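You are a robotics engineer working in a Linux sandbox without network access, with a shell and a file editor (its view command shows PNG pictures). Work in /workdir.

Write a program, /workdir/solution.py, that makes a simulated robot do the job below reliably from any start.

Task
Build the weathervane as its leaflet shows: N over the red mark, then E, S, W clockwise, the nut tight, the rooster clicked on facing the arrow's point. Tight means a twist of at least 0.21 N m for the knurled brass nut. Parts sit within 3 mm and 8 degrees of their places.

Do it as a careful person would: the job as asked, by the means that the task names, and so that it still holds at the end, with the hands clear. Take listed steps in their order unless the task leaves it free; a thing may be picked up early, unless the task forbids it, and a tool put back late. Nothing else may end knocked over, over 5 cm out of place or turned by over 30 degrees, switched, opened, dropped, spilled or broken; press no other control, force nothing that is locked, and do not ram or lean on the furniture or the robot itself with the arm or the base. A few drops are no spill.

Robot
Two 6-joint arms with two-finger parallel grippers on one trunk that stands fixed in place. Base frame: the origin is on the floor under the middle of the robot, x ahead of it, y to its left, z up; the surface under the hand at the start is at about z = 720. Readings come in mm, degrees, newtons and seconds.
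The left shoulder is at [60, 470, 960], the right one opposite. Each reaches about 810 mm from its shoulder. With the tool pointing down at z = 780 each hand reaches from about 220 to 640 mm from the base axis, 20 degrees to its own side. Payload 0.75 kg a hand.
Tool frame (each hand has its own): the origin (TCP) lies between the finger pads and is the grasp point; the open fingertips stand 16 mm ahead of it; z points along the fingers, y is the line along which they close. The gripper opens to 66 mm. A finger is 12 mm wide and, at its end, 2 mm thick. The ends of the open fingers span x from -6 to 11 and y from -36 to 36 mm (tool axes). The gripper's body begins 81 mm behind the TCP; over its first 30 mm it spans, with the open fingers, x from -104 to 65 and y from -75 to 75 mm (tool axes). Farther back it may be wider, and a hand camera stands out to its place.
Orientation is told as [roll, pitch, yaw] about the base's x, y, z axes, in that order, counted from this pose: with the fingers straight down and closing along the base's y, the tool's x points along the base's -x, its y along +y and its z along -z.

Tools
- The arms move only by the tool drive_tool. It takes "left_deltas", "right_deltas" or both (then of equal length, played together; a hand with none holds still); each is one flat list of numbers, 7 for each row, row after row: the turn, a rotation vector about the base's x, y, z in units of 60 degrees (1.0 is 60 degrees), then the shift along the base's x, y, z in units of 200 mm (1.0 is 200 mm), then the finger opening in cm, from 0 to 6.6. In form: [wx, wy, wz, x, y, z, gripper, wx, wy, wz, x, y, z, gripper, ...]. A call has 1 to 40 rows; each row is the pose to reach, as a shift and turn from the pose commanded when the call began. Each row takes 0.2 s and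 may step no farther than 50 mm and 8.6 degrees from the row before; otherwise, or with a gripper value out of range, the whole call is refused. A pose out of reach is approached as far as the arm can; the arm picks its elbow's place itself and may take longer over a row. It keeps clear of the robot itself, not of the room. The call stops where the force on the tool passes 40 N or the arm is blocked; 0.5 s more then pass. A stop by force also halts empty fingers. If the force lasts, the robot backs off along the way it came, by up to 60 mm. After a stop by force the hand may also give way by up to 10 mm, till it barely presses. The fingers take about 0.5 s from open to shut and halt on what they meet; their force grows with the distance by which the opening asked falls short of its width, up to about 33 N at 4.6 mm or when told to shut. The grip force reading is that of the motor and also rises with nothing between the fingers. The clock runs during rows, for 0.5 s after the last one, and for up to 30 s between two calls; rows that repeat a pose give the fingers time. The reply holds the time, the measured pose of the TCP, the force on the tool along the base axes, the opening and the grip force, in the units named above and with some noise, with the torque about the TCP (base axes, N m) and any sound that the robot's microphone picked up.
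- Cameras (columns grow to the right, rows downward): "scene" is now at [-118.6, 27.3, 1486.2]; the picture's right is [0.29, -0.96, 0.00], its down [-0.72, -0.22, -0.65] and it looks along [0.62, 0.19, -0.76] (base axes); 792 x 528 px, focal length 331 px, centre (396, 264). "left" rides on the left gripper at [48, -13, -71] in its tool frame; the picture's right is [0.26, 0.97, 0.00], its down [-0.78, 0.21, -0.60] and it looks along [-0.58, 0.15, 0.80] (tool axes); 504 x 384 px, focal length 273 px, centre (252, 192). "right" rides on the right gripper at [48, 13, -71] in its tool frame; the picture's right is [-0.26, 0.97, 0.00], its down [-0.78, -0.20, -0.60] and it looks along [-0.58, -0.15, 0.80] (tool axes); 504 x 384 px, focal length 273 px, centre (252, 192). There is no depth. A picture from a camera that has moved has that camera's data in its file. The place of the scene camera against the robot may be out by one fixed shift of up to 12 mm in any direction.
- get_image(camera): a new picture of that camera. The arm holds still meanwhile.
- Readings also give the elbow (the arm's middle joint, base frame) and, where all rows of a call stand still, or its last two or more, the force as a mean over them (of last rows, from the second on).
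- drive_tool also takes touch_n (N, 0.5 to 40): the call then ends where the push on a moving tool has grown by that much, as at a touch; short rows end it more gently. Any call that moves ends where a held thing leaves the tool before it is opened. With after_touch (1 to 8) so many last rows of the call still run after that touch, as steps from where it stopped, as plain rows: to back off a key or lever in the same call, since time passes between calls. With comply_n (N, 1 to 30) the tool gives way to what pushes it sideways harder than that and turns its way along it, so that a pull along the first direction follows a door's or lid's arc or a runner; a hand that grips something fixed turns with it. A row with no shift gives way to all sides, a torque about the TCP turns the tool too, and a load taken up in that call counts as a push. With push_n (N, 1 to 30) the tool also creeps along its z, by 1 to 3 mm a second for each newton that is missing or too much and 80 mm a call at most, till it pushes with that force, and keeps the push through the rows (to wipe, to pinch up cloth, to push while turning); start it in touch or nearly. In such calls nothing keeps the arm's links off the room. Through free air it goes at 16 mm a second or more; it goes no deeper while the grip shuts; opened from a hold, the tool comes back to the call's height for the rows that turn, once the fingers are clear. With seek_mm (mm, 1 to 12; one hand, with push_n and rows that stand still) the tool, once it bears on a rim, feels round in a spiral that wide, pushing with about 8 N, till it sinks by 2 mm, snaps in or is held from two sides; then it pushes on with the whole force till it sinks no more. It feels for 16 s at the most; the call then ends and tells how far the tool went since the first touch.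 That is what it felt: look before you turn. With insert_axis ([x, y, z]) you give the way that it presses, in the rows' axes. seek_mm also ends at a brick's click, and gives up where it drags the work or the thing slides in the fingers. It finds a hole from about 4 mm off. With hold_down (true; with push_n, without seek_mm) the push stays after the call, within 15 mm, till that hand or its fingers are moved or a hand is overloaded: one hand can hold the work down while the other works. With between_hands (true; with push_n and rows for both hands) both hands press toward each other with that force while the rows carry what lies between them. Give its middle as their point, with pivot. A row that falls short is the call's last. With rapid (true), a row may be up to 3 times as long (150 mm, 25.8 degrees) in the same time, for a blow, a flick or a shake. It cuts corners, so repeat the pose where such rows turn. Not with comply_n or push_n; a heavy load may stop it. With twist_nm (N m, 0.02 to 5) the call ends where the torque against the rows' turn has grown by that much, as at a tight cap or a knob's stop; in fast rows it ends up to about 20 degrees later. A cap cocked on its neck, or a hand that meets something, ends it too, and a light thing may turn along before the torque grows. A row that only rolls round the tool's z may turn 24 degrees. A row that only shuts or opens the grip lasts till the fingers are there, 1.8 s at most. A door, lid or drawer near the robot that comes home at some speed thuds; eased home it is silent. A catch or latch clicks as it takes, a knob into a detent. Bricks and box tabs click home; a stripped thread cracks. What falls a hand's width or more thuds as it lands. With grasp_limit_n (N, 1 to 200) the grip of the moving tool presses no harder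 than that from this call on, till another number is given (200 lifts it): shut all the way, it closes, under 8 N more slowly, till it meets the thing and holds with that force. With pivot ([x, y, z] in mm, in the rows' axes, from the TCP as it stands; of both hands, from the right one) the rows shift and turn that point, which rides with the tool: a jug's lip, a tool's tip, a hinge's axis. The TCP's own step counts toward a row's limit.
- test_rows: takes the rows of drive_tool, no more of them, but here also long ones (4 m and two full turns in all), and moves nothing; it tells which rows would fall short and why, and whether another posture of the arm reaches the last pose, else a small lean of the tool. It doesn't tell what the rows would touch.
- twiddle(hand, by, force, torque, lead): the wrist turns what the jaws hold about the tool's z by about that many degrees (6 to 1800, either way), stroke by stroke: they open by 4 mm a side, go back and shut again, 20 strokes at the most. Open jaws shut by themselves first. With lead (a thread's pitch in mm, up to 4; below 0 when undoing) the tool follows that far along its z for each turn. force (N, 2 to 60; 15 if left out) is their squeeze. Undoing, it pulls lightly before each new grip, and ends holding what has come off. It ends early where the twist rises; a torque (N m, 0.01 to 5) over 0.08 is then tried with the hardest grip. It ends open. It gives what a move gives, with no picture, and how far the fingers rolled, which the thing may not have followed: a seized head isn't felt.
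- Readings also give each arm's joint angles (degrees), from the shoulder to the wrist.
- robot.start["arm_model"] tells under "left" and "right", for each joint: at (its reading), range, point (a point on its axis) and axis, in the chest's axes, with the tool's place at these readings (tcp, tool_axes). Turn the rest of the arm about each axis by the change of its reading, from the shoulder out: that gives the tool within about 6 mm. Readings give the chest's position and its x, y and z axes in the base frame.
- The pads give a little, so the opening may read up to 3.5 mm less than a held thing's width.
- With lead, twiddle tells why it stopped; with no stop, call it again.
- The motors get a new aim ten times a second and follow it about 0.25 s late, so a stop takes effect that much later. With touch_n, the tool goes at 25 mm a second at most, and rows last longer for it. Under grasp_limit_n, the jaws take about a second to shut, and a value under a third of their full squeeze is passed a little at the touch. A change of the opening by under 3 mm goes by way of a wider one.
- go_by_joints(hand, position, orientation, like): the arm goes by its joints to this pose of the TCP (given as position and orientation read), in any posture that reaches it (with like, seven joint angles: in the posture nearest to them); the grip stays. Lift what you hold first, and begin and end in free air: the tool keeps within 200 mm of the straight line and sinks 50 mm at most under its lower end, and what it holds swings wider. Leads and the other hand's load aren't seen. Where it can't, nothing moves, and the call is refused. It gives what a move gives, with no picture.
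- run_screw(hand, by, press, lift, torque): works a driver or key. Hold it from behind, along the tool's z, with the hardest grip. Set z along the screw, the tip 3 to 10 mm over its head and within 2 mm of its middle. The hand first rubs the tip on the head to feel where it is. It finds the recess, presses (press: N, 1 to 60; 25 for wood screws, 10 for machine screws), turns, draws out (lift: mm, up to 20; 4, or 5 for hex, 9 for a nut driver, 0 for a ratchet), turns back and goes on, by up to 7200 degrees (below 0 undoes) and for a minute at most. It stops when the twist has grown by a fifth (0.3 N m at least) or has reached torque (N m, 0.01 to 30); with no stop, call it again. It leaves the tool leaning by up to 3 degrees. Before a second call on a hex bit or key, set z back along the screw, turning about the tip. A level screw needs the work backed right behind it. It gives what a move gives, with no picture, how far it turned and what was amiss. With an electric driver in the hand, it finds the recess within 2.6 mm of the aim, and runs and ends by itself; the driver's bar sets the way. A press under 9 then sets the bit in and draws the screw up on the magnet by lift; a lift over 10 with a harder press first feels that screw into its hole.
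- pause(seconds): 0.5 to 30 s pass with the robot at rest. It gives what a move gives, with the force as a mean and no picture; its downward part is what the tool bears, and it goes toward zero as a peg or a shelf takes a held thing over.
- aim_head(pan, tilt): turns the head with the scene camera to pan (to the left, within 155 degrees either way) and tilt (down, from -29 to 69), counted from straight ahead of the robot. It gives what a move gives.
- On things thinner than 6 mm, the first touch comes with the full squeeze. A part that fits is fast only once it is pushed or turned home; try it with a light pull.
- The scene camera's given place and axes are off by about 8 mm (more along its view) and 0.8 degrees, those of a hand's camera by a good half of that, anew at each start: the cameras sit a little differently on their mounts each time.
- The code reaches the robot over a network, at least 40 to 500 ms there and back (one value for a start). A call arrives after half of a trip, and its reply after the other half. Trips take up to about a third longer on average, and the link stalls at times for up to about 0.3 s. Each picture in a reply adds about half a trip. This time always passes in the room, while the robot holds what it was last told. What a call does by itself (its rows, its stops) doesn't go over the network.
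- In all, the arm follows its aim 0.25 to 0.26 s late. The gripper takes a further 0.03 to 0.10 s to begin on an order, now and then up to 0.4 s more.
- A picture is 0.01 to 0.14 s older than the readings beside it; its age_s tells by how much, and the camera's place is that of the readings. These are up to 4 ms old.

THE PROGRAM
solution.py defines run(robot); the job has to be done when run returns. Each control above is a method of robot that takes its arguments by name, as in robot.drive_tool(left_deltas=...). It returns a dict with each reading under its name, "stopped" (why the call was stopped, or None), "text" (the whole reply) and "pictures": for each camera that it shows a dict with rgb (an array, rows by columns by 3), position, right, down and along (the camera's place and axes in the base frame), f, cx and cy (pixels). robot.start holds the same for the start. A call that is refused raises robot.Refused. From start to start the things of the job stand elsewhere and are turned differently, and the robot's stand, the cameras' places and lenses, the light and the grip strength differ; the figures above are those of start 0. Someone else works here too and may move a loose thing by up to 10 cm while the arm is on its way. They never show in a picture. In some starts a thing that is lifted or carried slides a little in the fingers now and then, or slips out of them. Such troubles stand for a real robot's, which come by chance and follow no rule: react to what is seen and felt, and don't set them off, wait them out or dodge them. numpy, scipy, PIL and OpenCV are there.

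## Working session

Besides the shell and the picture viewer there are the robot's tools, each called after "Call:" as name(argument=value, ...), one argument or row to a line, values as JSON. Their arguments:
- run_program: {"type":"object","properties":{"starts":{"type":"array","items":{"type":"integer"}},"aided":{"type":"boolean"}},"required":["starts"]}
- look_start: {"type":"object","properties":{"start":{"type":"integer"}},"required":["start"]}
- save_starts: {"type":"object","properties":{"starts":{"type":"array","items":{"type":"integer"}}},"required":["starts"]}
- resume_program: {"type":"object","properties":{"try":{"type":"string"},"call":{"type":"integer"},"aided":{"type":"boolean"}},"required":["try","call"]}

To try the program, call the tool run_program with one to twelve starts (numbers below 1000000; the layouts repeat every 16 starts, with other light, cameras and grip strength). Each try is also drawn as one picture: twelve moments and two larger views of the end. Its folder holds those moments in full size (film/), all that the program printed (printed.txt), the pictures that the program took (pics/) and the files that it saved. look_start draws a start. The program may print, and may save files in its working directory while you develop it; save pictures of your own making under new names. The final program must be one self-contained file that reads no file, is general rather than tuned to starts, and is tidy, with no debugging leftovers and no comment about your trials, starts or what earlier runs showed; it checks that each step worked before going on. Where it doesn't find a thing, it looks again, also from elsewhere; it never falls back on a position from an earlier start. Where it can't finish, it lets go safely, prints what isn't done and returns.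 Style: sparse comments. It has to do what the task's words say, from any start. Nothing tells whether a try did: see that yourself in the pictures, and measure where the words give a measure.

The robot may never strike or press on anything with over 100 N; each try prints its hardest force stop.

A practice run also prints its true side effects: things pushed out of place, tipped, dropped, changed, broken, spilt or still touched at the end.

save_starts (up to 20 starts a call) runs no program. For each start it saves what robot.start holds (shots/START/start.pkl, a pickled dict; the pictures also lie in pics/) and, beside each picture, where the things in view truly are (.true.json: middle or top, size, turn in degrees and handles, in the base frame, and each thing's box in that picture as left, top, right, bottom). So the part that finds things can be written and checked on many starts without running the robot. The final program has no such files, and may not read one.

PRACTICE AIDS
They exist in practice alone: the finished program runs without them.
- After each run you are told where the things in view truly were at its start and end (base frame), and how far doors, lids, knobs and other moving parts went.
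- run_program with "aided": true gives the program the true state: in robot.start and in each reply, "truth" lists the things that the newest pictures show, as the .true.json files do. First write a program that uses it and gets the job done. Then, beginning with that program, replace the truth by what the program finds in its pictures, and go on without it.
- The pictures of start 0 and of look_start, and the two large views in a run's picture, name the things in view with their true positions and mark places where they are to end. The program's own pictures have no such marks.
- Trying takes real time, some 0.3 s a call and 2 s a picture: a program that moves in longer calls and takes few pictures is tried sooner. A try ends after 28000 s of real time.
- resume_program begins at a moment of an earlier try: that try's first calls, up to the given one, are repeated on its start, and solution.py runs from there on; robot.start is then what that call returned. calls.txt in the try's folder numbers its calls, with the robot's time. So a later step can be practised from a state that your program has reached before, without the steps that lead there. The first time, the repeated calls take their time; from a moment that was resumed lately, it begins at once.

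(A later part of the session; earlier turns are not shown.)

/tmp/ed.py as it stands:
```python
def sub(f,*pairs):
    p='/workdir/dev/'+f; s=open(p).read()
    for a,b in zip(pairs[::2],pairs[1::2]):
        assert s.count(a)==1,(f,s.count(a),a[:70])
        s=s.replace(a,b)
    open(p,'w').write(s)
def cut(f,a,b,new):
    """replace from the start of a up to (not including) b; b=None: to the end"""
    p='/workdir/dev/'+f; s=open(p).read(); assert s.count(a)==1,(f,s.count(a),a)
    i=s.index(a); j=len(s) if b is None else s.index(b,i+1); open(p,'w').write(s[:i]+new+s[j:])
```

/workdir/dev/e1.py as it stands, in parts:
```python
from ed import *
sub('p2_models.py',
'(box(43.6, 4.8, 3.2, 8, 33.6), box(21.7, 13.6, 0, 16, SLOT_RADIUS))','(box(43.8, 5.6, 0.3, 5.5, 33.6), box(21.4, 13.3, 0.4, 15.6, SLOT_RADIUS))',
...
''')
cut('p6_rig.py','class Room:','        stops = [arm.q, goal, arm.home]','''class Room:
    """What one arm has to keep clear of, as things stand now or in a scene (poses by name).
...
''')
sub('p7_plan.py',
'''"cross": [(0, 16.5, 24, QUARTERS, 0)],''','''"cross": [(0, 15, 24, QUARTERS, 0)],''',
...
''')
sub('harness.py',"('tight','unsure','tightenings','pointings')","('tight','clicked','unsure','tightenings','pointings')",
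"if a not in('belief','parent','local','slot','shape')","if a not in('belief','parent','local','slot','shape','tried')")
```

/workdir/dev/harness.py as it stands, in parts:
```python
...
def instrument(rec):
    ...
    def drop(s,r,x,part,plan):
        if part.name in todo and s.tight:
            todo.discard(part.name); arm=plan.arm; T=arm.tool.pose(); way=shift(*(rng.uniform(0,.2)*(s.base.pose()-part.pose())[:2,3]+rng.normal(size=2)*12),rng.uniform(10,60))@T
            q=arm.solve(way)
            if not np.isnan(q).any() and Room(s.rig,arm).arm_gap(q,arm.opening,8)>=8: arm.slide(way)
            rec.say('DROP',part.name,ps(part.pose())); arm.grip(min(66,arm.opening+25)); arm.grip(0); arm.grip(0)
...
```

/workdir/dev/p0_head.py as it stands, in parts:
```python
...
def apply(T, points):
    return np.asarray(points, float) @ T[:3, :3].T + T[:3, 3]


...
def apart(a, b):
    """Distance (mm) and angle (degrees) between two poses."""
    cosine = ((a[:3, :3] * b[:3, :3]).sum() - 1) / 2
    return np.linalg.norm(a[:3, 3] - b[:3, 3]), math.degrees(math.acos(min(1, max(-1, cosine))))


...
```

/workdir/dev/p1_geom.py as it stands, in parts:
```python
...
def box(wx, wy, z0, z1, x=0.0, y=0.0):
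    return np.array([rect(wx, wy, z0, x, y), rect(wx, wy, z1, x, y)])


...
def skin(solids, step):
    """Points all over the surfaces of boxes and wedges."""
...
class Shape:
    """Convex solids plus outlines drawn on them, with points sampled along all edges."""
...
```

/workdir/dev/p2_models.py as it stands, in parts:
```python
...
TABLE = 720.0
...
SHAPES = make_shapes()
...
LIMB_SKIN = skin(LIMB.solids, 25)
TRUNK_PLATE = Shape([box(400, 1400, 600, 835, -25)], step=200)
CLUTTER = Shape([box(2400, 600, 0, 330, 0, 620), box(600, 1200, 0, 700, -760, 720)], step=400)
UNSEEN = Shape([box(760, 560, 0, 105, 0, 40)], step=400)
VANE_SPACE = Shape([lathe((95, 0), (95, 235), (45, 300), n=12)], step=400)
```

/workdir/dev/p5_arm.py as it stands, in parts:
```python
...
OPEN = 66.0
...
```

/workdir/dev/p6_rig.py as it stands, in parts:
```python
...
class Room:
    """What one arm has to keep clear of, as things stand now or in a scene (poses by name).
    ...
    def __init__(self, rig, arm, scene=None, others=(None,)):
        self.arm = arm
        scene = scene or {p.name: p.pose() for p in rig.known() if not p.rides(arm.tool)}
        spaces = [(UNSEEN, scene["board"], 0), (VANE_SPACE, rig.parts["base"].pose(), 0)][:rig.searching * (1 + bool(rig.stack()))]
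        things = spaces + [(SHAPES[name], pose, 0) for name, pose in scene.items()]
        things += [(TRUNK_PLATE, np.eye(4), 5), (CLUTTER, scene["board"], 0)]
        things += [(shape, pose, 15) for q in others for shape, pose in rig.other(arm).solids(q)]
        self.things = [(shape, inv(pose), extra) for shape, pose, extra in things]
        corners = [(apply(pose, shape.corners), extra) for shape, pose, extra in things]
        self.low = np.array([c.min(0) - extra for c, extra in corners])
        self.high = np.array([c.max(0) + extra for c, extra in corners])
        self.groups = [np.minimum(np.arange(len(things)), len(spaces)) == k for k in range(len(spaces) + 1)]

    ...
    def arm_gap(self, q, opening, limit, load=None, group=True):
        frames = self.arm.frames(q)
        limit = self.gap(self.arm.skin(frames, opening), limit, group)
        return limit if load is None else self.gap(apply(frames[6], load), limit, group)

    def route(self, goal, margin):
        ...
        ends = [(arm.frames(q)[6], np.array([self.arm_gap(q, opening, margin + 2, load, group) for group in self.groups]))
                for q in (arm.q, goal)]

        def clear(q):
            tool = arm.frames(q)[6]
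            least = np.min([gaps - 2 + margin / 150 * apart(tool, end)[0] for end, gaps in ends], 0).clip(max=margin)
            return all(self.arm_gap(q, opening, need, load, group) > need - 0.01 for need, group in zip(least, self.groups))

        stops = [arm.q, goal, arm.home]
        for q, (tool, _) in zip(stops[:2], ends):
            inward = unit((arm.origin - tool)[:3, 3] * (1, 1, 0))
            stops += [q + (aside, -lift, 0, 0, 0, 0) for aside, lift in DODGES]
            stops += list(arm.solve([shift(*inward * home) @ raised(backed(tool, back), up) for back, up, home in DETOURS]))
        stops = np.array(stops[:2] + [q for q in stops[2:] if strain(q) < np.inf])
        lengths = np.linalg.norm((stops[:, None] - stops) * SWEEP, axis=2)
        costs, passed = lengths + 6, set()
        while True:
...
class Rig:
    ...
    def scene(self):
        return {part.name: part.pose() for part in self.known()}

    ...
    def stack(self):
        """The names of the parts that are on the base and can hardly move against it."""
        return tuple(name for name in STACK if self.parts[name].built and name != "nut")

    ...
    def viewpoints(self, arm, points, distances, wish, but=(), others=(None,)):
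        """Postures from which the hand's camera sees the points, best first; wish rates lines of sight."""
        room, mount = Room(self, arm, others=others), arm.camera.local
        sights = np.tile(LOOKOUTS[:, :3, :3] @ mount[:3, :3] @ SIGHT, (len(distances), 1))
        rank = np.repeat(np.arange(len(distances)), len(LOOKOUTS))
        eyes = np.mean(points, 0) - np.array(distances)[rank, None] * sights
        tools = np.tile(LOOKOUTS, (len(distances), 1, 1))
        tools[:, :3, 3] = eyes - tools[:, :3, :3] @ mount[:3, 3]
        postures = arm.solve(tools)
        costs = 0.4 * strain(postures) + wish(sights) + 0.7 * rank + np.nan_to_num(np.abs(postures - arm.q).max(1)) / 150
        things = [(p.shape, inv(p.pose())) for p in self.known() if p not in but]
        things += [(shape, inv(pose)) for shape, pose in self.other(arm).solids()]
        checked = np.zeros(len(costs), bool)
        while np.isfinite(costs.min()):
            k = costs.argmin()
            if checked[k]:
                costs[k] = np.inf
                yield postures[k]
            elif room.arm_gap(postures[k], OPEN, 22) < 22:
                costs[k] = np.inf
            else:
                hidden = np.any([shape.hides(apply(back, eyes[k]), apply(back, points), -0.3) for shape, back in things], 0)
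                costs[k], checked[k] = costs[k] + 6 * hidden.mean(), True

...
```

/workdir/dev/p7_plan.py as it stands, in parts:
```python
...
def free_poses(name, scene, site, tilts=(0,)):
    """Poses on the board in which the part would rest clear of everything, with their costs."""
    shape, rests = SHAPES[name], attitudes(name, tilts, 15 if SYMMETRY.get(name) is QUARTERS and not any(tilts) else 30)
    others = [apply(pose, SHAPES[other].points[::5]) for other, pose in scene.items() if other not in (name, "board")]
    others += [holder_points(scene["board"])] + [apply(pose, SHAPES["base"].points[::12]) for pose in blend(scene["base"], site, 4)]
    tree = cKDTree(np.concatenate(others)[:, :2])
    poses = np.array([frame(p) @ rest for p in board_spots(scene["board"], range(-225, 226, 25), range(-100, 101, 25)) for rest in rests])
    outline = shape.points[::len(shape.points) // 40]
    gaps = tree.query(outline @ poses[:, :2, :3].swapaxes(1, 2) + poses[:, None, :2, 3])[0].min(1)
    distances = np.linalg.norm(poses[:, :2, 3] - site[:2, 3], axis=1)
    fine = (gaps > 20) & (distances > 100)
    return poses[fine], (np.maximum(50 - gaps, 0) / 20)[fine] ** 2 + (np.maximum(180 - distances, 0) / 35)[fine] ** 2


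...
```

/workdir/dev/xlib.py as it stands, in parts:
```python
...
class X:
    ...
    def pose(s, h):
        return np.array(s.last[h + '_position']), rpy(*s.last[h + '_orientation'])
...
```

View /workdir/pics/a.png

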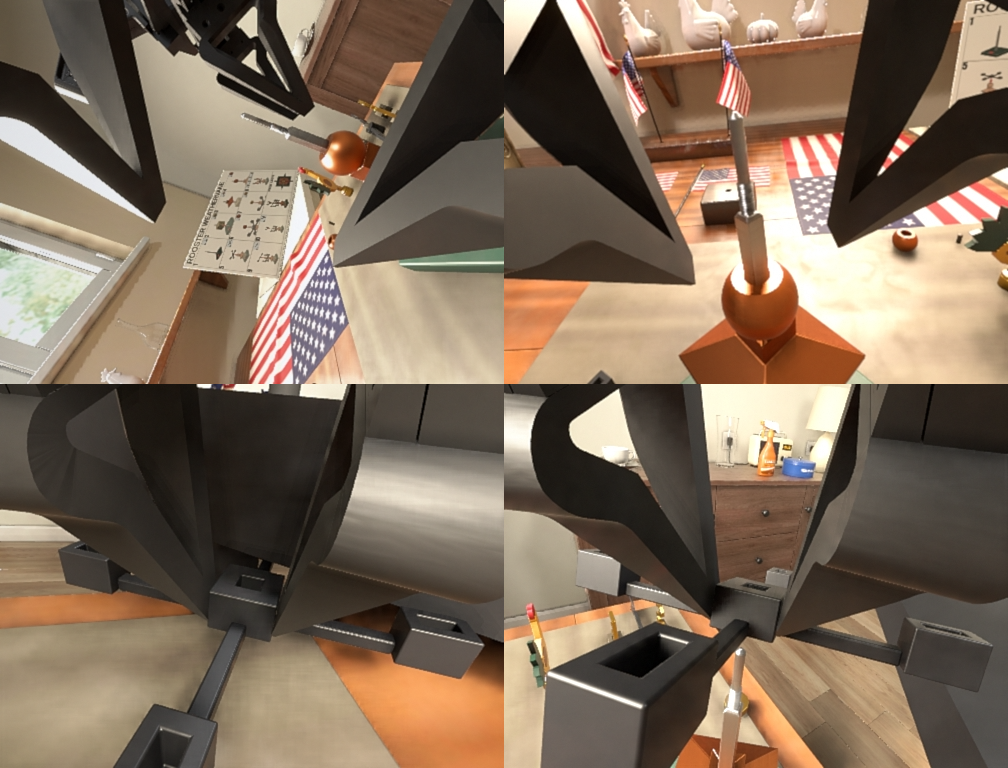

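```bash
cd /workdir/dev; export OMP_NUM_THREADS=1; cat > e8.py <<'E'
from ed import *
sub('p6_rig.py','''        spaces = [(UNSEEN, scene["board"], 0), (VANE_SPACE, rig.parts["base"].pose(), 0)][:rig.searching * (1 + bool(rig.stack()))]
        things = spaces + [(SHAPES[name], pose, 0) for name, pose in scene.items()]
        things += [(TRUNK_PLATE, np.eye(4), 5), (CLUTTER, scene["board"], 0)]
''','''        things = [(UNSEEN, scene["board"], 0), (VANE_SPACE, rig.parts["base"].pose(), 0)][:rig.searching * (1 + bool(rig.stack()))]
        things += [(SHAPES[name], pose, 0) for name, pose in scene.items()]
        things += [(TABLE_TOP, np.eye(4), 0), (TRUNK_PLATE, np.eye(4), 5), (CLUTTER, scene["board"], 0)]
''')
cut('p6_rig.py','        self.groups = [np.min','        stops = [arm.q, goal, arm.home]','''
    def near(self, points, limits):
        return np.flatnonzero(((points.min(0) < self.high + limits) & (points.max(0) > self.low - limits)).all(1))

    def gap(self, points, limit):
        for k in self.near(points, limit):
            shape, back, extra = self.things[k]
            limit = shape.gap(apply(back, points), limit + extra) - extra
        return limit

    def gaps(self, q, limits):
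        """How far the arm (first row) and what it holds stay from each thing, up to the limits."""
        arm, frames = self.arm, self.arm.frames(q)
        bodies = [arm.skin(frames, max(arm.opening, arm.asked))]
        bodies += [apply(frames[6] @ arm.held.local, arm.held.shape.points[::3])] if arm.held else []
        gaps = limits + np.zeros((len(bodies), len(self.things)))
        for row, points in zip(gaps, bodies):
            for k in self.near(points, row[:, None]):
                shape, back, extra = self.things[k]
                row[k] = shape.gap(apply(back, points), row[k] + extra) - extra
        return gaps

    def route(self, goal, margin):
        """Postures by way of which the arm gets to the goal, or None; the margin is kept but from things near either end."""
        arm = self.arm
        ends = [(arm.frames(q)[6], self.gaps(q, margin + 2)) for q in (arm.q, goal)]

        def clear(q):
            tool = arm.frames(q)[6]
            least = np.min([gaps - 2 + margin / 150 * apart(tool, end)[0] for end, gaps in ends], 0).clip(max=margin)
            return (self.gaps(q, least) > least - 0.01).all()

''')
sub('p6_rig.py','room.arm_gap(postures[k], OPEN, 22) < 22','room.gap(arm.skin(arm.frames(postures[k]), OPEN), 22) < 22')
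sub('p2_models.py','TRUNK_PLATE = Shape','TABLE_TOP = Shape([box(3000, 3000, 0, TABLE)], step=1000)\nTRUNK_PLATE = Shape')
sub('p7_plan.py','''    gaps = tree.query(outline @ poses[:, :2, :3].swapaxes(1, 2) + poses[:, None, :2, 3])[0].min(1)
''','''    points = outline @ poses[:, :2, :3].swapaxes(1, 2) + poses[:, None, :2, 3]
    gaps = np.minimum(tree.query(points)[0], points[..., 0] - TRUNK_PLATE.high[0] + 10).min(1)
''')
sub('harness.py','Room(s.rig,arm).arm_gap(q,arm.opening,8)>=8','Room(s.rig,arm).gaps(q,8).min()>=8')
E
python3 e8.py; python3 v6.py 2>&1| tail -9 | head -4 | cut -c1-300; python3 v1.py | head -5
cd ../runs; for s in 29 35; do echo "=== $s"; tac 024_start$s/trace.txt | sed '/DROP/q' | tac | head -32 | cut -c1-235; done
```

```text
(345.3 94.5 729.4 y-2.2 l0.3)
30 [array([-49. ,   7.1, 119.9, -28.8,  49.7, 139.1]), array([-52.4,  -2.3,  95.5, -22.4,  57. ,  59.8]), array([-44.4,  11.7,  95.5, -22.4,  57. ,  59.8])]
15 [array([-49. ,  17.5, 119.2, -26. ,  57.2, 134.3]), array([-50.4,  11.7,  95.5, -22.4,  57. ,  59.8]), array([-44.4,  11.7,  95.5, -22.4,  57. ,  59.8])]
7 [array([-49. ,  21.1, 119.9, -28.8,  49.7, 139.1]), array([-50.4,  11.7,  95.5, -22.4,  57. ,  59.8]), array([-44.4,  11.7,  95.5, -22.4,  57. ,  59.8])]
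L30 w6 x0(8.0)
30 None 0.44164586067199707
15 None 0.43850231170654297
7 None 0.40571117401123047
3 2 0.24151039123535156
=== 29
[696 1603s 3210r] DROP rooster (577.4 0.3 761.2 y-45.6 l1.0)
[698 1606s 3213r] RAISE the rooster slipped out of the left hand 
[698 1606s 3213r] TROUBLE None  [None, None]
[702 1615s 3223r]  base (352.2 64.3 729.8 y-29.2 l0.2) (352.2 64.3 729.8 y-29.2 l0.2) base true [349.0, 67.0, 831.0] yaw -29.0 tilt 0 z [729.0, 934.0]
[724 1677s 3289r]  reloc 10 R.bas:- R.bas:- R.bas:- R.bas:74 L.boa:76 L.boa:95 L.boa:81 L.boa:72 L.boa:73 R.boa:89 R.boa:91 R.boa:77 R.boa:89 R.boa:70 err [1. 2. 0.] yaw -0 lean 0/0
[724 1677s 3290r]  seek rooster N:0/0 E:55/300 S:64/1102 W:56/543 arr:63/466 rooster true [561.0, 4.0, 777.0] yaw -42.0 tilt 14 z [724.0, 830.0]
[724 1677s 3300r]   cands rooster  10 [(64, 166, 40, 12, 13), (37, 66, 145, 4, 2), (35, 75, 145, -3, 4)]
[734 1722s 3337r]  found rooster L.roo:62 L.roo:- L.roo:- L.roo:69 L.roo:67 R.roo:- R.roo:67 R.roo:64 R.roo:- R.roo:- L.roo:71 L.roo:70 L.roo:- R.roo:63 err [0. 1. 1.] yaw 0 lean 14/14
[734 1722s 3337r]  stocked 
[734 1722s 3340r] no relay rooster False
[734 1722s 3340r] no relay rooster True
[734 1722s 3340r] RAISE no grip brings the rooster to its place 
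[734 1722s 3340r] TROUBLE None  [None, None]
[736 1734s 3350r]  base (352.2 64.3 729.8 y-29.1 l0.2) (352.2 64.3 729.8 y-29.1 l0.2) base true [349.0, 67.0, 831.0] yaw -29.0 tilt 0 z [729.0, 934.0]
[758 1803s 3424r]  reloc 10 R.bas:- R.bas:- R.bas:- R.bas:74 L.boa:77 L.boa:95 L.boa:82 L.boa:75 L.boa:69 R.boa:90 R.boa:90 R.boa:75 R.boa:90 R.boa:71 err [1. 1. 0.] yaw -0 lean 0/0
[758 1803s 3426r]  stocked N:0/0 E:58/313 S:64/1101 W:56/529 arr:63/466 roo:65/3050
[758 1803s 3428r] no relay rooster False
[758 1803s 3428r] no relay rooster True
[758 1803s 3428r] RAISE no grip brings the rooster to its place 
[758 1803s 3428r] TROUBLE None  [None, None]
[760 1818s 3437r]  base (352.2 64.3 729.8 y-29.0 l0.2) (352.2 64.3 729.8 y-29.0 l0.2) base true [349.0, 67.0, 831.0] yaw -29.0 tilt 0 z [729.0, 934.0]
[782 1880s 3512r]  reloc 10 R.bas:- R.bas:- R.bas:- R.bas:75 L.boa:75 L.boa:95 L.boa:81 L.boa:75 L.boa:73 R.boa:90 R.boa:91 R.boa:74 R.boa:90 R.boa:72 err [1. 1. 0.] yaw -0 lean 0/0
[782 1880s 3513r]  stocked N:0/0 E:56/313 S:64/1166 W:56/520 arr:64/478 roo:65/2986
[782 1880s 3515r] no relay rooster False
[782 1880s 3515r] no relay rooster True
[782 1880s 3515r] RAISE no grip brings the rooster to its place 
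[782 1880s 3515r] TROUBLE None  [None, None]
[784 1893s 3527r]  base (352.2 64.3 729.7 y-29.0 l0.2) (352.2 64.3 729.7 y-29.0 l0.2) base true [349.0, 67.0, 831.0] yaw -29.0 tilt 0 z [729.0, 934.0]
[806 1960s 3604r]  reloc 10 R.bas:- R.bas:- R.bas:- R.bas:73 L.boa:77 L.boa:95 L.boa:82 L.boa:76 L.boa:70 R.boa:90 R.boa:90 R.boa:74 R.boa:89 R.boa:70 err [1. 1. 0.] yaw -0 lean 0/0
[806 1960s 3605r]  stocked N:0/0 E:57/307 S:64/1135 W:56/500 arr:61/430 roo:65/3037
[806 1960s 3607r] no relay rooster False
[806 1960s 3607r] no relay rooster True
=== 35
[472 1104s 2294r] DROP N (274.1 -55.1 776.6 y-88.9 l1.4)
[474 1107s 2296r] RAISE the N slipped out of the left hand 
[474 1107s 2296r] TROUBLE None  [None, None]
[478 1117s 2306r]  base (348.1 76.4 728.2 y-86.5 l0.1) (348.1 76.4 728.2 y-86.5 l0.1) base true [342.0, 78.0, 831.0] yaw -86.0 tilt 0 z [729.0, 934.0]
[501 1197s 2398r]  reloc 10 R.bas:- R.bas:- R.bas:74 R.bas:82 L.boa:81 L.boa:86 L.boa:82 L.boa:89 L.boa:53 R.boa:78 R.boa:85 R.boa:76 R.boa:85 R.boa:83 err [ 1. -0.  0.] yaw 1 lean 0/0
[501 1197s 2400r]  seek N E:60/954 S:55/1029 W:56/1041 arr:70/1742 roo:62/1887 N true [274.0, 2.0, 743.0] yaw 82.0 tilt 90 z [729.0, 757.0]
[501 1197s 2405r]   cands N  10 [(8, -12, -89, 150, 3), (8, -12, -89, 150, 3), (8, -12, -89, 150, 3)]
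[501 1197s 2422r]   cands N tumbled 10 [(62, 20, -80, 9, 79), (61, 74, -92, 25, 110), (59, 68, -89, -4, 61)]
[507 1235s 2453r]  found N L.N:67 L.N:- L.N:- L.N:- L.N:46 R.N:79 R.N:- R.N:76 R.N:- R.N:74 L.N:- R.N:- err [ 2.  5. -5.] yaw -9 lean 110/90
[507 1235s 2453r]  stocked 
[517 1254s 2469r] took W R15 w5 x0(-0.5) open 3.8 R.W:71 R.N:- R.E:- R.S:- R.roo:- err [-0.2  1.3 -0.1]
[519 1256s 2473r]  lifted R.W:62 in hand [-0.1  0.2  0.   0.3  0.3 -0.2] 3.8
[521 1260s 2479r]   see (69.6 0.1 34.9 y-0.1 l0.2) R.van:69 R.cro:85 R.W:64 (69.2 1.0 34.8 y1.1 l0.4) T(-1 69 35 y91 l0)
[524 1267s 2493r]   see (68.1 1.4 35.3 y1.1 l0.4) L.van:71 R.van:69 L.cro:73 L.W:65 R.cro:87 R.W:66 (68.5 1.1 35.4 y1.4 l0.5) T(-1 69 36 y91 l1)
[530 1275s 2505r]   see (65.0 0.7 21.1 y-0.2 l0.5) L.van:69 R.van:66 L.cro:71 L.W:64 R.cro:83 R.W:70 (65.4 0.7 21.0 y-0.1 l0.3) T(-1 66 21 y89 l0)
[534 1282s 2516r]  thread True [-1.   1.  -0.5 -0.2  0.6 -0.2] [5.5, 7.6, 17.1] T(-1 66 4 y89 l1)
[539 1286s 2527r]   see (66.1 0.0 4.0 y0.0 l0.0) L.van:71 R.van:72 L.cro:74 L.W:65 R.cro:78 R.W:71 (65.7 0.3 3.2 y0.0 l0.2) T(-1 66 4 y89 l0)
[539 1286s 2527r] mounted W [0. 0. 0.] T(66 -2 138 y-2 l0)
[539 1286s 2527r] == step 10 cpu 301
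[545 1303s 2545r] took S L20 w5 x0(-0.3) open 4.0 L.S:65 L.N:- L.E:72 L.roo:- err [ 0.  -1.1 -0.9]
[547 1305s 2551r]  lifted L.S:64 in hand [-0.7  0.9 -0.8  1.1  0.7  1.6] 4.0
[549 1311s 2563r]   see (-1.6 65.0 31.7 y90.1 l0.6) L.van:- L.cro:83 L.S:65 (-1.2 65.0 31.2 y89.4 l1.1) T(-65 0 32 y178 l1)
[552 1317s 2574r]   see (-1.5 64.6 31.1 y89.4 l1.1) R.van:72 L.van:- R.cro:79 R.S:70 L.cro:85 L.S:64 (-1.6 64.2 31.4 y89.3 l1.1) T(-65 -1 32 y178 l1)
[556 1321s 2581r]   see (-0.3 65.4 25.8 y90.1 l0.2) R.van:72 L.van:- R.cro:78 R.S:71 L.cro:84 L.S:62 (-0.3 65.4 25.7 y90.0 l0.1) T(-66 0 26 y179 l0)
[562 1343s 2614r] !! drive_tool ['the left tool went since the first touch: [-0.2, 3.3, -12.2]', 'stopped in row 2 (left hand): it sank and bears again, or is held from two sides; the commanded pose is now th']
[563 1344s 2616r]   pressed (4,) {'seek_mm': 3} moved [ -0.4   3.1 -11.9]
[565 1346s 2620r]  thread True [ 1.6 -0.1 -1.4 -0.3 -0.6 -0. ] [-3.1, 3.8, 8.0] T(-66 1 4 y179 l0)
[570 1350s 2630r]   see (-0.0 66.0 4.0 y90.0 l0.0) R.van:71 L.van:- R.cro:77 R.S:82 L.cro:87 L.S:65 (-0.0 66.1 3.4 y89.9 l0.1) T(-66 0 4 y179 l0)
[570 1350s 2630r] mounted S [ 0. -0.  0.] T(2 66 138 y88 l0)
[570 1350s 2630r] == step 11 cpu 309
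[580 1375s 2649r] took E R35 w5 x0(2.0) open 4.1 R.E:70 R.N:- R.arr:- R.roo:- err [1.1 0.5 0.1]
[582 1377s 2653r]  lifted R.E:87 in hand [ 0.8 -0.5 -0.1 -0.6 -0.2 -0.9] 4.1
```

```bash
cd /workdir/runs; for s in 25 49 27 36; do echo "=== $s"; awk '/DROP/{f=1} f{print} /== step/{f=0}' 024_start$s/trace.txt | grep -v "TROUBLE\| base \|reloc\|RAISE\|stocked\|  see" | sed 's/ [LR]\.[a-zA-Z]*:[-0-9]*//g' | cut -c1-175; done; for s in 24 37 50; do echo "=== $s"; awk '/DROP/{f=1} f{print}' 024_start$s/trace.txt | grep "seek\|cands\|found" | sed 's/ [LR]\.[a-zA-Z]*:[-0-9]*//g' | cut -c1-175 | head -9; done; echo; awk '/DROP arrow/{f=1} f{print} /== step/{f=0}' 024_start29/trace.txt | grep "seek\|took\|mounted\|found" | sed 's/ [LR]\.[a-zA-Z]*:[-0-9]*//g' | cut -c1-175
```

```text
=== 25
[542 1243s 2450r] DROP W (427.4 35.8 769.5 y-89.4 l0.1)
[569 1306s 2542r]   cands W  10 [(43, 6, 102, 157, 8), (42, 5, 95, 161, 5), (42, 5, 95, 161, 5)]
[569 1306s 2548r]   cands W tumbled 10 [(67, 125, -66, 19, 81), (67, 125, -66, 21, 88), (66, 125, -67, 22, 89)]
[583 1370s 2597r]  found W err [ 0. -1.  0.] yaw -1 lean 88/90
[590 1393s 2614r] took E L20 w5 x0(-0.3) open 3.6 err [-0.3  0.6  0.2]
[592 1395s 2617r]  lifted in hand [-1.   0.3  0.9  0.5  0.6 -0.2] 3.6
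[608 1425s 2656r]  thread True [ 1.   0.6 -0.6  0.1 -0.3  0.5] [1.7, -0.8, 16.7] T(-1 -65 3 y90 l1)
[613 1428s 2664r] mounted E [ 0. -0.  0.] T(-65 1 138 y0 l0)
[613 1428s 2665r] == step 12 cpu 307
[703 1618s 2898r] DROP rooster (513.6 -3.3 758.8 y-89.8 l0.4)
[730 1682s 3007r]   cands rooster  10 [(63, 164, 39, 10, 0), (40, 95, 193, 27, 58), (34, 167, 38, 10, 4)]
[730 1682s 3008r]  found rooster err [ 0. -0.  0.] yaw -1 lean 0/0
[740 1721s 3035r] took rooster L30 w6 x0(6.1) open 5.9 err [-0.8  1.  -0.6]
[742 1723s 3041r]  lifted in hand [-1.5  0.1 -0.1  0.1  0.5  0.4] 5.9
[756 1750s 3081r] !! drive_tool ['heard: snap']
[756 1750s 3081r]  thread True [ 2.5  0.7  0.2 -0.  -0.7  0.2] [9.8, -3.8, 15.0] T(6 2 23 y0 l5)
[761 1753s 3091r] mounted rooster [ 0.8 -0.1  0.7] T(4 2 211 y-1 l4)
[761 1753s 3091r] == step 15 cpu 365
=== 49
[429 1045s 2368r] DROP W (373.4 -115.3 775.7 y-89.9 l0.4)
[458 1149s 2500r]   cands W  10 [(47, 132, -44, 12, 3), (47, 132, -44, 12, 3), (47, 132, -44, 12, 3)]
[458 1149s 2510r]   cands W tumbled 10 [(43, 113, -181, -3, 69), (41, 165, -142, 13, 117), (39, 63, -142, 4, 82)]
[471 1206s 2571r]  found W err [ 2. -0. -1.] yaw -0 lean 1/0
[481 1232s 2592r] took N L20 w5 x0(-0.3) open 3.4 err [ 0.4 -0.9 -0.9]
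[483 1234s 2596r]  lifted in hand [ 1.2  0.3 -0.6  0.1 -1.5  0.6] 3.4
[496 1261s 2634r]  thread True [ 2.2 -0.  -0.9 -0.  -0.6 -0.2] [0.5, 1.7, 17.3] T(-1 65 3 y-90 l1)
[501 1266s 2643r] mounted N [ 0. -0.  0.] T(1 -67 138 y89 l0)
[501 1266s 2643r] == step 10 cpu 335
=== 27
[598 1314s 2719r] DROP rooster (437.9 -133.4 787.6 y-89.6 l0.4)
[627 1397s 2840r]   cands rooster  10 [(61, 130, 27, 10, 0), (42, 68, 152, -4, 13), (40, 47, 154, -6, 7)]
[627 1397s 2841r]  found rooster err [1. 1. 1.] yaw 0 lean 0/0
[632 1424s 2861r] took rooster R40 w6 x0(1.2) open 5.4 err [-1.  -0.9  0.8]
[634 1426s 2865r]  lifted in hand [-0.  -0.3 -0.7 -0.6 -0.7  0.1] 5.4
[647 1451s 2899r] !! drive_tool ['heard: snap']
[647 1451s 2899r]  thread True [-0.8  0.3  0.1  0.1  0.2  0.2] [2.6, 1.9, 9.5] T(1 1 24 y0 l1)
[652 1455s 2910r] mounted rooster [ 0.3 -0.1  0.8] T(0 0 211 y0 l1)
[652 1455s 2910r] == step 15 cpu 375
=== 36
[525 1348s 2645r] DROP arrow (427.4 -73.9 753.4 y-92.5 l3.2)
[553 1434s 2766r]   cands arrow  10 [(67, 186, 0, 10, 0), (63, 185, -1, 15, 3), (56, 185, 1, 9, 4)]
[553 1434s 2767r]  found arrow err [-0. -2. -0.] yaw 0 lean 1/0
[563 1476s 2794r] took arrow L30 w6 x0(4.3) open 5.1 err [ 0.8  0.8 -1. ]
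[565 1478s 2799r]  lifted in hand [ 0.2 -0.2 -0.9 -0.2 -0.5 -0.6] 5.1
[580 1512s 2849r]  thread True [ 1.2  0.7  1.   0.3 -0.2 -0.2] [4.5, -8.8, 13.1] T(1 1 187 y-1 l0)
[585 1516s 2859r] mounted arrow [0.7 0.9 4.2] T(1 1 188 y-1 l4)
[585 1516s 2859r] == step 14 cpu 338
[597 1548s 2889r] DROP rooster (482.0 -34.2 774.4 y-90.4 l0.2)
[625 1633s 3002r]   cands rooster  10 [(62, 148, 56, 9, 0), (35, 35, 145, 1, 5), (34, 86, 145, 10, 9)]
[625 1633s 3004r]  found rooster err [ 1. -0. -0.] yaw 0 lean 0/0
[634 1673s 3029r] took rooster L30 w6 x0(4.0) open 5.7 err [-1.5 -0.4  0.1]
[636 1675s 3033r]  lifted in hand [-1.9 -0.2 -0.1 -0.1  0.1 -0.1] 5.7
[646 1700s 3072r] !! drive_tool ['heard: snap']
[647 1701s 3075r]  thread True [ 2.6 -0.5  0.5 -0.1 -0.7  0.2] [6.6, -4.8, 15.4] T(6 -0 23 y1 l5)
[652 1706s 3085r] mounted rooster [0.7 0.3 0.7] T(6 1 212 y0 l4)
[652 1706s 3085r] == step 15 cpu 375
=== 24
[634 1648s 2919r]  seek E N:57/580 S:58/762 W:58/751 arr:71/2055 roo:61/1922 E true [374.0, -148.0, 747.0] yaw -89.0 tilt 60 z [723.0, 772.0]
[634 1648s 2924r]   cands E  10 [(26, -63, -38, 151, 4), (26, -63, -38, 151, 4), (26, -63, -38, 151, 4)]
[634 1648s 2932r]   cands E tumbled 10 [(26, 297, -43, 0, 89), (23, 23, -66, 45, 107), (22, 87, -135, 6, 81)]
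[642 1684s 2976r]   cands E  13 [(25, -69, -39, 151, 2), (22, -69, -46, 152, 10), (22, -69, -46, 152, 10)]
[642 1684s 2989r]   cands E tumbled 13 [(34, 129, -88, 10, 81), (29, 171, -135, 1, 82), (26, 328, 14, -13, 56)]
[648 1706s 3027r]   cands E  15 [(25, -69, -39, 151, 2), (22, -69, -46, 152, 10), (22, -69, -46, 152, 10)]
[648 1706s 3047r]   cands E tumbled 15 [(35, 90, -137, 3, 70), (34, 128, -88, 10, 86), (33, 132, -89, 6, 83)]
[652 1729s 3078r]   cands E  17 [(25, -69, -39, 151, 2), (22, -69, -46, 152, 10), (22, -69, -46, 152, 10)]
[652 1729s 3143r]   cands E tumbled 17 [(42, 102, 167, 0, 89), (41, 141, 204, -2, 87), (39, 7, 204, 2, 93)]
=== 37
[521 1168s 2441r]  seek S N:47/308 E:50/557 W:36/129 arr:69/2335 roo:63/2148 S true [296.0, -154.0, 754.0] yaw -90.0 tilt 0 z [729.0, 779.0]
[521 1168s 2445r]   cands S  10 [(24, 3, -22, 149, 7), (23, 5, -33, 151, 16), (22, 1, -26, 149, 10)]
[521 1168s 2454r]   cands S tumbled 10 [(47, 164, -124, -7, 7), (36, 163, -137, 34, 178), (31, 29, -169, 26, 157)]
[528 1204s 2485r]   cands S  13 [(24, 3, -22, 149, 7), (23, 5, -33, 151, 16), (22, 1, -26, 149, 10)]
[528 1204s 2494r]   cands S tumbled 13 [(42, 173, -123, 40, 160), (40, 164, -116, 35, 168), (30, 161, -139, -10, 6)]
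[533 1229s 2520r]   cands S  15 [(24, 3, -22, 149, 7), (23, 5, -33, 151, 16), (22, 1, -26, 149, 10)]
[533 1229s 2540r]   cands S tumbled 15 [(46, 160, -122, -2, 10), (41, 171, -117, 4, 18), (39, 186, -116, 3, 40)]
[537 1248s 2559r]   cands S  17 [(24, 3, -22, 149, 7), (23, 5, -33, 151, 16), (22, 1, -26, 149, 10)]
[537 1248s 2587r]   cands S tumbled 17 [(35, 91, 187, 1, 95), (35, 109, 252, 4, 94), (34, 111, 228, 1, 94)]
=== 50
[556 1317s 2715r]  seek S N:59/1004 E:60/921 W:60/2103 arr:64/2428 roo:63/3260 S true [474.0, -54.0, 754.0] yaw -45.0 tilt 0 z [729.0, 779.0]
[556 1317s 2720r]   cands S  10 [(25, -65, 50, 152, 15), (23, -63, 61, 147, 7), (22, -55, 48, 153, 5)]
[556 1317s 2724r]   cands S tumbled 10 [(25, 308, 22, -13, 46), (22, 311, 22, -12, 51), (18, 136, -193, 4, 98)]
[566 1358s 2770r]   cands S  14 [(24, -44, 53, 152, 9), (21, -61, 50, 155, 12), (20, -58, 50, 154, 7)]
[566 1358s 2786r]   cands S tumbled 14 [(36, 186, -52, 0, 28), (35, 197, -55, 7, 43), (31, 170, -86, 39, 135)]
[570 1379s 2809r]   cands S  16 [(24, -44, 53, 152, 9), (21, -61, 50, 155, 12), (20, -58, 50, 154, 7)]
[570 1379s 2818r]   cands S tumbled 16 [(35, 175, -75, 46, 159), (33, 190, -49, 2, 44), (32, 130, -100, -7, 17)]
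[574 1404s 2845r]   cands S  18 [(24, -44, 53, 152, 9), (21, -61, 50, 155, 12), (20, -58, 50, 154, 7)]
[574 1404s 2894r]   cands S tumbled 18 [(36, 36, 219, 13, 115), (35, 9, 234, -3, 81), (35, 6, 200, 0, 91)]

[656 1484s 3042r]  seek arrow N:0/0 E:55/308 S:66/1579 W:56/559 roo:66/2981 arrow true [630.0, 78.0, 738.0] yaw -46.0 tilt 90 z [723.0, 753.0]
[656 1484s 3094r]  found arrow err [ 1. -0.  0.] yaw 4 lean 90/90
[664 1533s 3129r] took arrow L90 w5 x-45(12.5) open 5.0 err [ 0.1 -0.4  0.3]
[685 1572s 3181r] mounted arrow [0.1 0.5 4.2] T(1 -0 188 y0 l4)
```

```bash
cd /workdir; ls; ls dev; wc -l dev/p*.py; cat dev/mk.sh dev/mkfinal.sh dev/pz_run.txt; ls runs 2>/dev/null | tail -30
```

```text
dev
dev019
dev020
dev024
pics
runs
shots
solution.py
start0
a1.py
a2.py
a3.py
a4.py
a5.py
a6.py
a7.py
a8.py
a9.py
arm.pkl
b1.py
b2.py
ba.py
ba1.pkl
ba2.pkl
calls.py
ck.py
d1.py
d2.py
d3.py
d4.py
dims.py
dl.py
e1.py
e2.py
e3.py
e4.py
e5.py
e6.py
e7.py
e8.py
ed.py
f1.py
f2.py
fake.py
harness.py
m.py
mk.sh
mkfinal.sh
mont.py
mounts.pkl
off.py
old_p7.txt
old_p8.txt
p0_head.py
p1_geom.py
p2_models.py
p3_vision.py
p4_belief.py
p5_arm.py
p6_rig.py
p7_plan.py
p8_find.py
p9_job.py
plot.py
pz_run.txt
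r1.py
rp.py
show.py
sv.py
t1.py
t2.py
t3.py
t4.py
t5.py
t6.py
t7.py
t8.py
tt.py
u1.py
u2.py
u3.py
u4.py
u5.py
v1.py
v2.py
v3.py
v4.py
v5.py
v6.py
xlib.py
   106 dev/p0_head.py
   139 dev/p1_geom.py
    94 dev/p2_models.py
   172 dev/p3_vision.py
   176 dev/p4_belief.py
   218 dev/p5_arm.py
   232 dev/p6_rig.py
   464 dev/p7_plan.py
   503 dev/p8_find.py
   489 dev/p9_job.py
    18 dev/plot.py
  2611 total
#!/bin/bash
# usage: mk.sh "TRUTH=1;RESUME='';LAST=99" [extra files]
cd /workdir/dev; C="$1"; shift; (cat p[0-9]_*.py harness.py m.py "$@"; echo "CAP=2900;DROP={};RESUME='';LAST=99"; echo "$C") > ../solution.py; python3 -m py_compile ../solution.py && rm -rf ../__pycache__
#!/bin/bash
cd /workdir/dev; cat p[0-9]_*.py pz_run.txt > ../solution.py; python3 -m py_compile ../solution.py && rm -rf ../__pycache__


def run(robot):
    builder = Builder(robot)
    try:
        for step in builder.steps():
            step()
    except Exception as trouble:
        print("Giving up:", trouble)
    finally:
        builder.clear_hands()
    for words, _ in builder.remaining():
        print("Not done:", words)
020_start18
020_start22
020_start8
020_start9
021_start9
022_start9
023_start19
023_start20
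023_start21
023_start23
023_start26
023_start28
023_start30
023_start31
023_start32
023_start33
023_start34
023_start38
024_start24
024_start25
024_start27
024_start29
024_start35
024_start36
024_start37
024_start39
024_start42
024_start46
024_start49
024_start50
```

```bash
cd /workdir; cat dev/p0_*.py dev/p1_*.py
```

```text
import math
from contextlib import suppress
from functools import cache, partial
from itertools import cycle, islice, product

import cv2
import numpy as np
from scipy.optimize import linear_sum_assignment
from scipy.sparse.csgraph import dijkstra
from scipy.spatial import cKDTree
from scipy.spatial.transform import Rotation

DEG = np.pi / 180
UP = np.array([0.0, 0.0, 1.0])


def unit(v):
    v = np.asarray(v, float)
    return v / (np.linalg.norm(v, axis=-1, keepdims=True) + 1e-12)


def wrap(angle, period=360.0):
    return (angle + period / 2) % period - period / 2


def rot(v):
    return cv2.Rodrigues(np.asarray(v, float))[0]


def rotvec(R):
    return Rotation.from_matrix(R[:3, :3]).as_rotvec()


def frame(p=(0, 0, 0), R=None):
    T = np.eye(4)
    T[:3, 3] = p
    if R is not None:
        T[:3, :3] = R
    return T


def shift(x, y, z):
    return frame((x, y, z))


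def rx(angle):
    c, s = math.cos(angle * DEG), math.sin(angle * DEG)
    return np.array([[1, 0, 0, 0], [0, c, -s, 0], [0, s, c, 0], [0, 0, 0, 1]])


def ry(angle):
    c, s = math.cos(angle * DEG), math.sin(angle * DEG)
    return np.array([[c, 0, s, 0], [0, 1, 0, 0], [-s, 0, c, 0], [0, 0, 0, 1]])


def rz(angle):
    c, s = math.cos(angle * DEG), math.sin(angle * DEG)
    return np.array([[c, -s, 0, 0], [s, c, 0, 0], [0, 0, 1, 0], [0, 0, 0, 1]])


def inv(T):
    return frame(-T[:3, :3].T @ T[:3, 3], T[:3, :3].T)


def apply(T, points):
    return np.asarray(points, float) @ T[:3, :3].T + T[:3, 3]


def twist(d):
    return frame(d[:3], rot(d[3:]))


def untwist(T):
    return np.r_[T[:3, 3], rotvec(T)]


def apart(a, b):
    """Distance (mm) and angle (degrees) between two poses."""
    cosine = ((a[:3, :3] * b[:3, :3]).sum() - 1) / 2
    return np.linalg.norm(a[:3, 3] - b[:3, 3]), math.degrees(math.acos(min(1, max(-1, cosine))))


def blend(a, b, count):
    turn, way = rotvec(inv(a) @ b), b[:3, 3] - a[:3, 3]
    return [frame(a[:3, 3] + way * t, a[:3, :3] @ rot(turn * t)) for t in np.arange(1, count + 1) / count]


def adjoint(T):
    """Carries a small motion (shift, turn) from the frame T into its parent."""
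    R, A = T[:3, :3], np.zeros((6, 6))
    A[:3, :3] = A[3:, 3:] = R
    x, y, z = T[:3, 3]
    A[:3, 3:] = np.array([[0, -z, y], [z, 0, -x], [-y, x, 0]]) @ R
    return A


def heading(T):
    return np.degrees(np.arctan2(T[1, 0] - T[0, 1], T[0, 0] + T[1, 1]))


def lean(T):
    return np.degrees(np.arccos(np.clip(T[2, 2], -1, 1)))


def spread(xy, z, tilt, yaw):
    return np.diag(np.array([xy, xy, z, tilt * DEG, tilt * DEG, yaw * DEG]) ** 2)


# ---------------------------------------------------------------- shapes

def ring(radius, z, n=24):
    a = (np.arange(n) + 0.5) * 2 * np.pi / n
    return np.c_[radius * np.cos(a), radius * np.sin(a), np.full(n, float(z))]


def rect(wx, wy, z, x=0.0, y=0.0):
    return np.array([[x + i * wx / 2, y + j * wy / 2, z] for i, j in ((1, 1), (-1, 1), (-1, -1), (1, -1))])


def box(wx, wy, z0, z1, x=0.0, y=0.0):
    return np.array([rect(wx, wy, z0, x, y), rect(wx, wy, z1, x, y)])


def lathe(*profile, n=24):
    return np.array([ring(r, z, n) for r, z in profile])


def plate(outline, thickness):
    return np.array([[(x, y, z) for x, z in outline] for y in (-thickness / 2, thickness / 2)], float)


def stroke(a, b, width, thickness):
    a, b = np.array(a, float), np.array(b, float)
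    side = unit(b - a)[::-1] * (-width / 2, width / 2)
    return plate([a - side, b - side, b + side, a + side], thickness)


def oval(x, z, wx, wz, n=20):
    return ring(0.5, 0, n)[:, :2] * (wx, wz) + (x, z)


def facets(rings):
    """Face planes and edges of the convex solid that is spanned by a stack of rings."""
    k, n = rings.shape[:2]
    after = np.roll(rings, -1, 1)
    side = np.cross(after[1:] - rings[:-1], rings[1:] - after[:-1]).reshape(-1, 3)
    caps = np.cross(rings[[0, -1]], after[[0, -1]]).sum(1)
    normals = unit(np.r_[caps[:1], side, caps[1:]])
    middles = np.r_[[rings[0].mean(0)], (rings[:-1] + after[1:]).reshape(-1, 3) / 2, [rings[-1].mean(0)]]
    normals *= np.sign(((middles - rings.mean((0, 1))) * normals).sum(1))[:, None]
    face = np.r_[np.zeros(n, int), 1 + np.arange(len(side)), np.full(n, len(side) + 1)].reshape(k + 1, n)
    starts = np.r_[rings.reshape(-1, 3), rings[:-1].reshape(-1, 3)]
    ends = np.r_[after.reshape(-1, 3), rings[1:].reshape(-1, 3)]
    one = np.r_[face[:-1].ravel(), face[1:-1].ravel()]
    two = np.r_[face[1:].ravel(), np.roll(face[1:-1], 1, 1).ravel()]
    return np.c_[normals, (normals * middles).sum(1)], np.stack([starts, ends, normals[one], normals[two]], 1)


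def skin(solids, step):
    """Points all over the surfaces of boxes and wedges."""
    points = []
    for (a, b, c, d), (e, f, g, h) in np.asarray(solids, float):
        for p, q, r, s in ((a, b, c, d), (e, f, g, h), (a, b, f, e), (b, c, g, f), (c, d, h, g), (d, a, e, h)):
            u, v = (np.linspace(0, 1, int(np.linalg.norm(sides, axis=1).max() / step) + 2)[:, None]
                    for sides in ([q - p, r - s], [s - p, r - q]))
            points.append(((p + u * (q - p)) * (1 - v[:, None]) + (s + u * (r - s)) * v[:, None]).reshape(-1, 3))
    return np.unique(np.concatenate(points).round(2), axis=0)


class Shape:
    """Convex solids plus outlines drawn on them, with points sampled along all edges."""

    def __init__(self, solids, marks=(), step=1.5):
        self.solids = [np.asarray(s, float) for s in solids]
        parts = [facets(s) for s in self.solids]
        self.planes = [p for p, _ in parts]
        self.middles = np.array([s.mean((0, 1)) for s in self.solids])
        self.radii = np.array([np.linalg.norm(s - m, axis=2).max() for s, m in zip(self.solids, self.middles)])
        self.corners = np.concatenate([s.reshape(-1, 3) for s in self.solids])
        self.low, self.high = self.corners.min(0), self.corners.max(0)
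        self.middle, self.radius = (self.low + self.high) / 2, np.linalg.norm(self.high - self.low) / 2
        groups = [e for _, e in parts]
        for line, normal in marks:
            normals = np.tile(normal, (len(line), 1))
            groups.append(np.stack([line, np.roll(line, -1, 0), normals, normals], 1))
        self.edges = np.concatenate(groups)
        a, b, n1, n2 = self.edges.transpose(1, 0, 2)
        length = np.linalg.norm(b - a, axis=1)
        count = np.maximum(1, np.round(length / step)).astype(int)
        edge = np.repeat(np.arange(len(a)), count)
        part = np.concatenate([(np.arange(c) + 0.5) / c for c in count])
        points, n1, n2 = a[edge] + part[:, None] * (b - a)[edge], n1[edge], n2[edge]
        bend = (n1 * n2).sum(1)[:, None]
        drawn = np.repeat(np.arange(len(groups)), [len(g) for g in groups])[edge] >= len(parts)
        under1 = self.contains(points + 0.3 * unit(n1 * bend - n2) + 0.1 * n1)
        under2 = self.contains(points + 0.3 * unit(n2 * bend - n1) + 0.1 * n2)
        meets = self.contains(points + 0.15 * (n1 + n2))
        keep = (drawn | ~(under1 | under2) | (meets & ~(under1 & under2))) & (length[edge] > 0.2)
        self.edge, self.part = edge[keep], part[keep]
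        self.points, self.n1, self.n2 = points[keep], n1[keep], n2[keep]
        self.along = ((b - a) / count[:, None])[self.edge]
        self.sharp = (drawn | (bend[:, 0] < 0.8))[keep]

    def contains(self, points, margin=0.0):
        inside = np.zeros(len(points), bool)
        for planes, middle, radius in zip(self.planes, self.middles, self.radii):
            near = np.flatnonzero(((points - middle) ** 2).sum(1) < (radius + margin) ** 2)
            inside[near] |= (points[near] @ planes[:, :3].T - planes[:, 3] < margin).all(1)
        return inside

    def gap(self, points, limit):
        """How far the points stay outside the shape, up to the limit."""
        points = points[((points > self.low - limit) & (points < self.high + limit)).all(1)]
        if len(points):
            near = ((points[:, None] - self.middles) ** 2).sum(2) < (self.radii + limit) ** 2
            for k in np.flatnonzero(near.any(0)):
                limit = min(limit, (points[near[:, k]] @ self.planes[k][:, :3].T - self.planes[k][:, 3]).max(1).min())
        return limit

    def hides(self, eye, points, margin):
        """Which of the points lie behind a solid (grown by margin) as seen from the eye."""
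        ray = points - eye
        far = np.linalg.norm(ray, axis=1)
        ray = ray / far[:, None]
        offset = self.middles - eye
        ahead = ray @ offset.T
        near = (offset ** 2).sum(1) - ahead ** 2 < (self.radii + max(margin, 0)) ** 2
        hidden = np.zeros(len(points), bool)
        for k in np.flatnonzero(near.any(0)):
            i = np.flatnonzero(near[:, k] & ~hidden)
            planes = self.planes[k]
            rate = ray[i] @ planes[:, :3].T
            t = (planes[:, 3] + margin - planes[:, :3] @ eye) / np.where(np.abs(rate) < 1e-9, 1e-9, rate)
            enter = np.where(rate <= -1e-9, t, 0).max(1, initial=0)
            leave = np.where(rate > -1e-9, t, np.inf).min(1)
            hidden[i] = enter < np.minimum(leave, far[i] - max(margin, 0))
        return hidden

    def outline(self, eye):
        """Indices of the edge points that show from the eye, and which of them are contour."""
        view = eye - self.points
        front1, front2 = (view * self.n1).sum(1) > 0, (view * self.n2).sum(1) > 0
        i = np.flatnonzero((front1 != front2) | (front1 & self.sharp))
        i = i[~self.hides(eye, self.points[i], -0.12)]
        return i, (front1 != front2)[i]
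```

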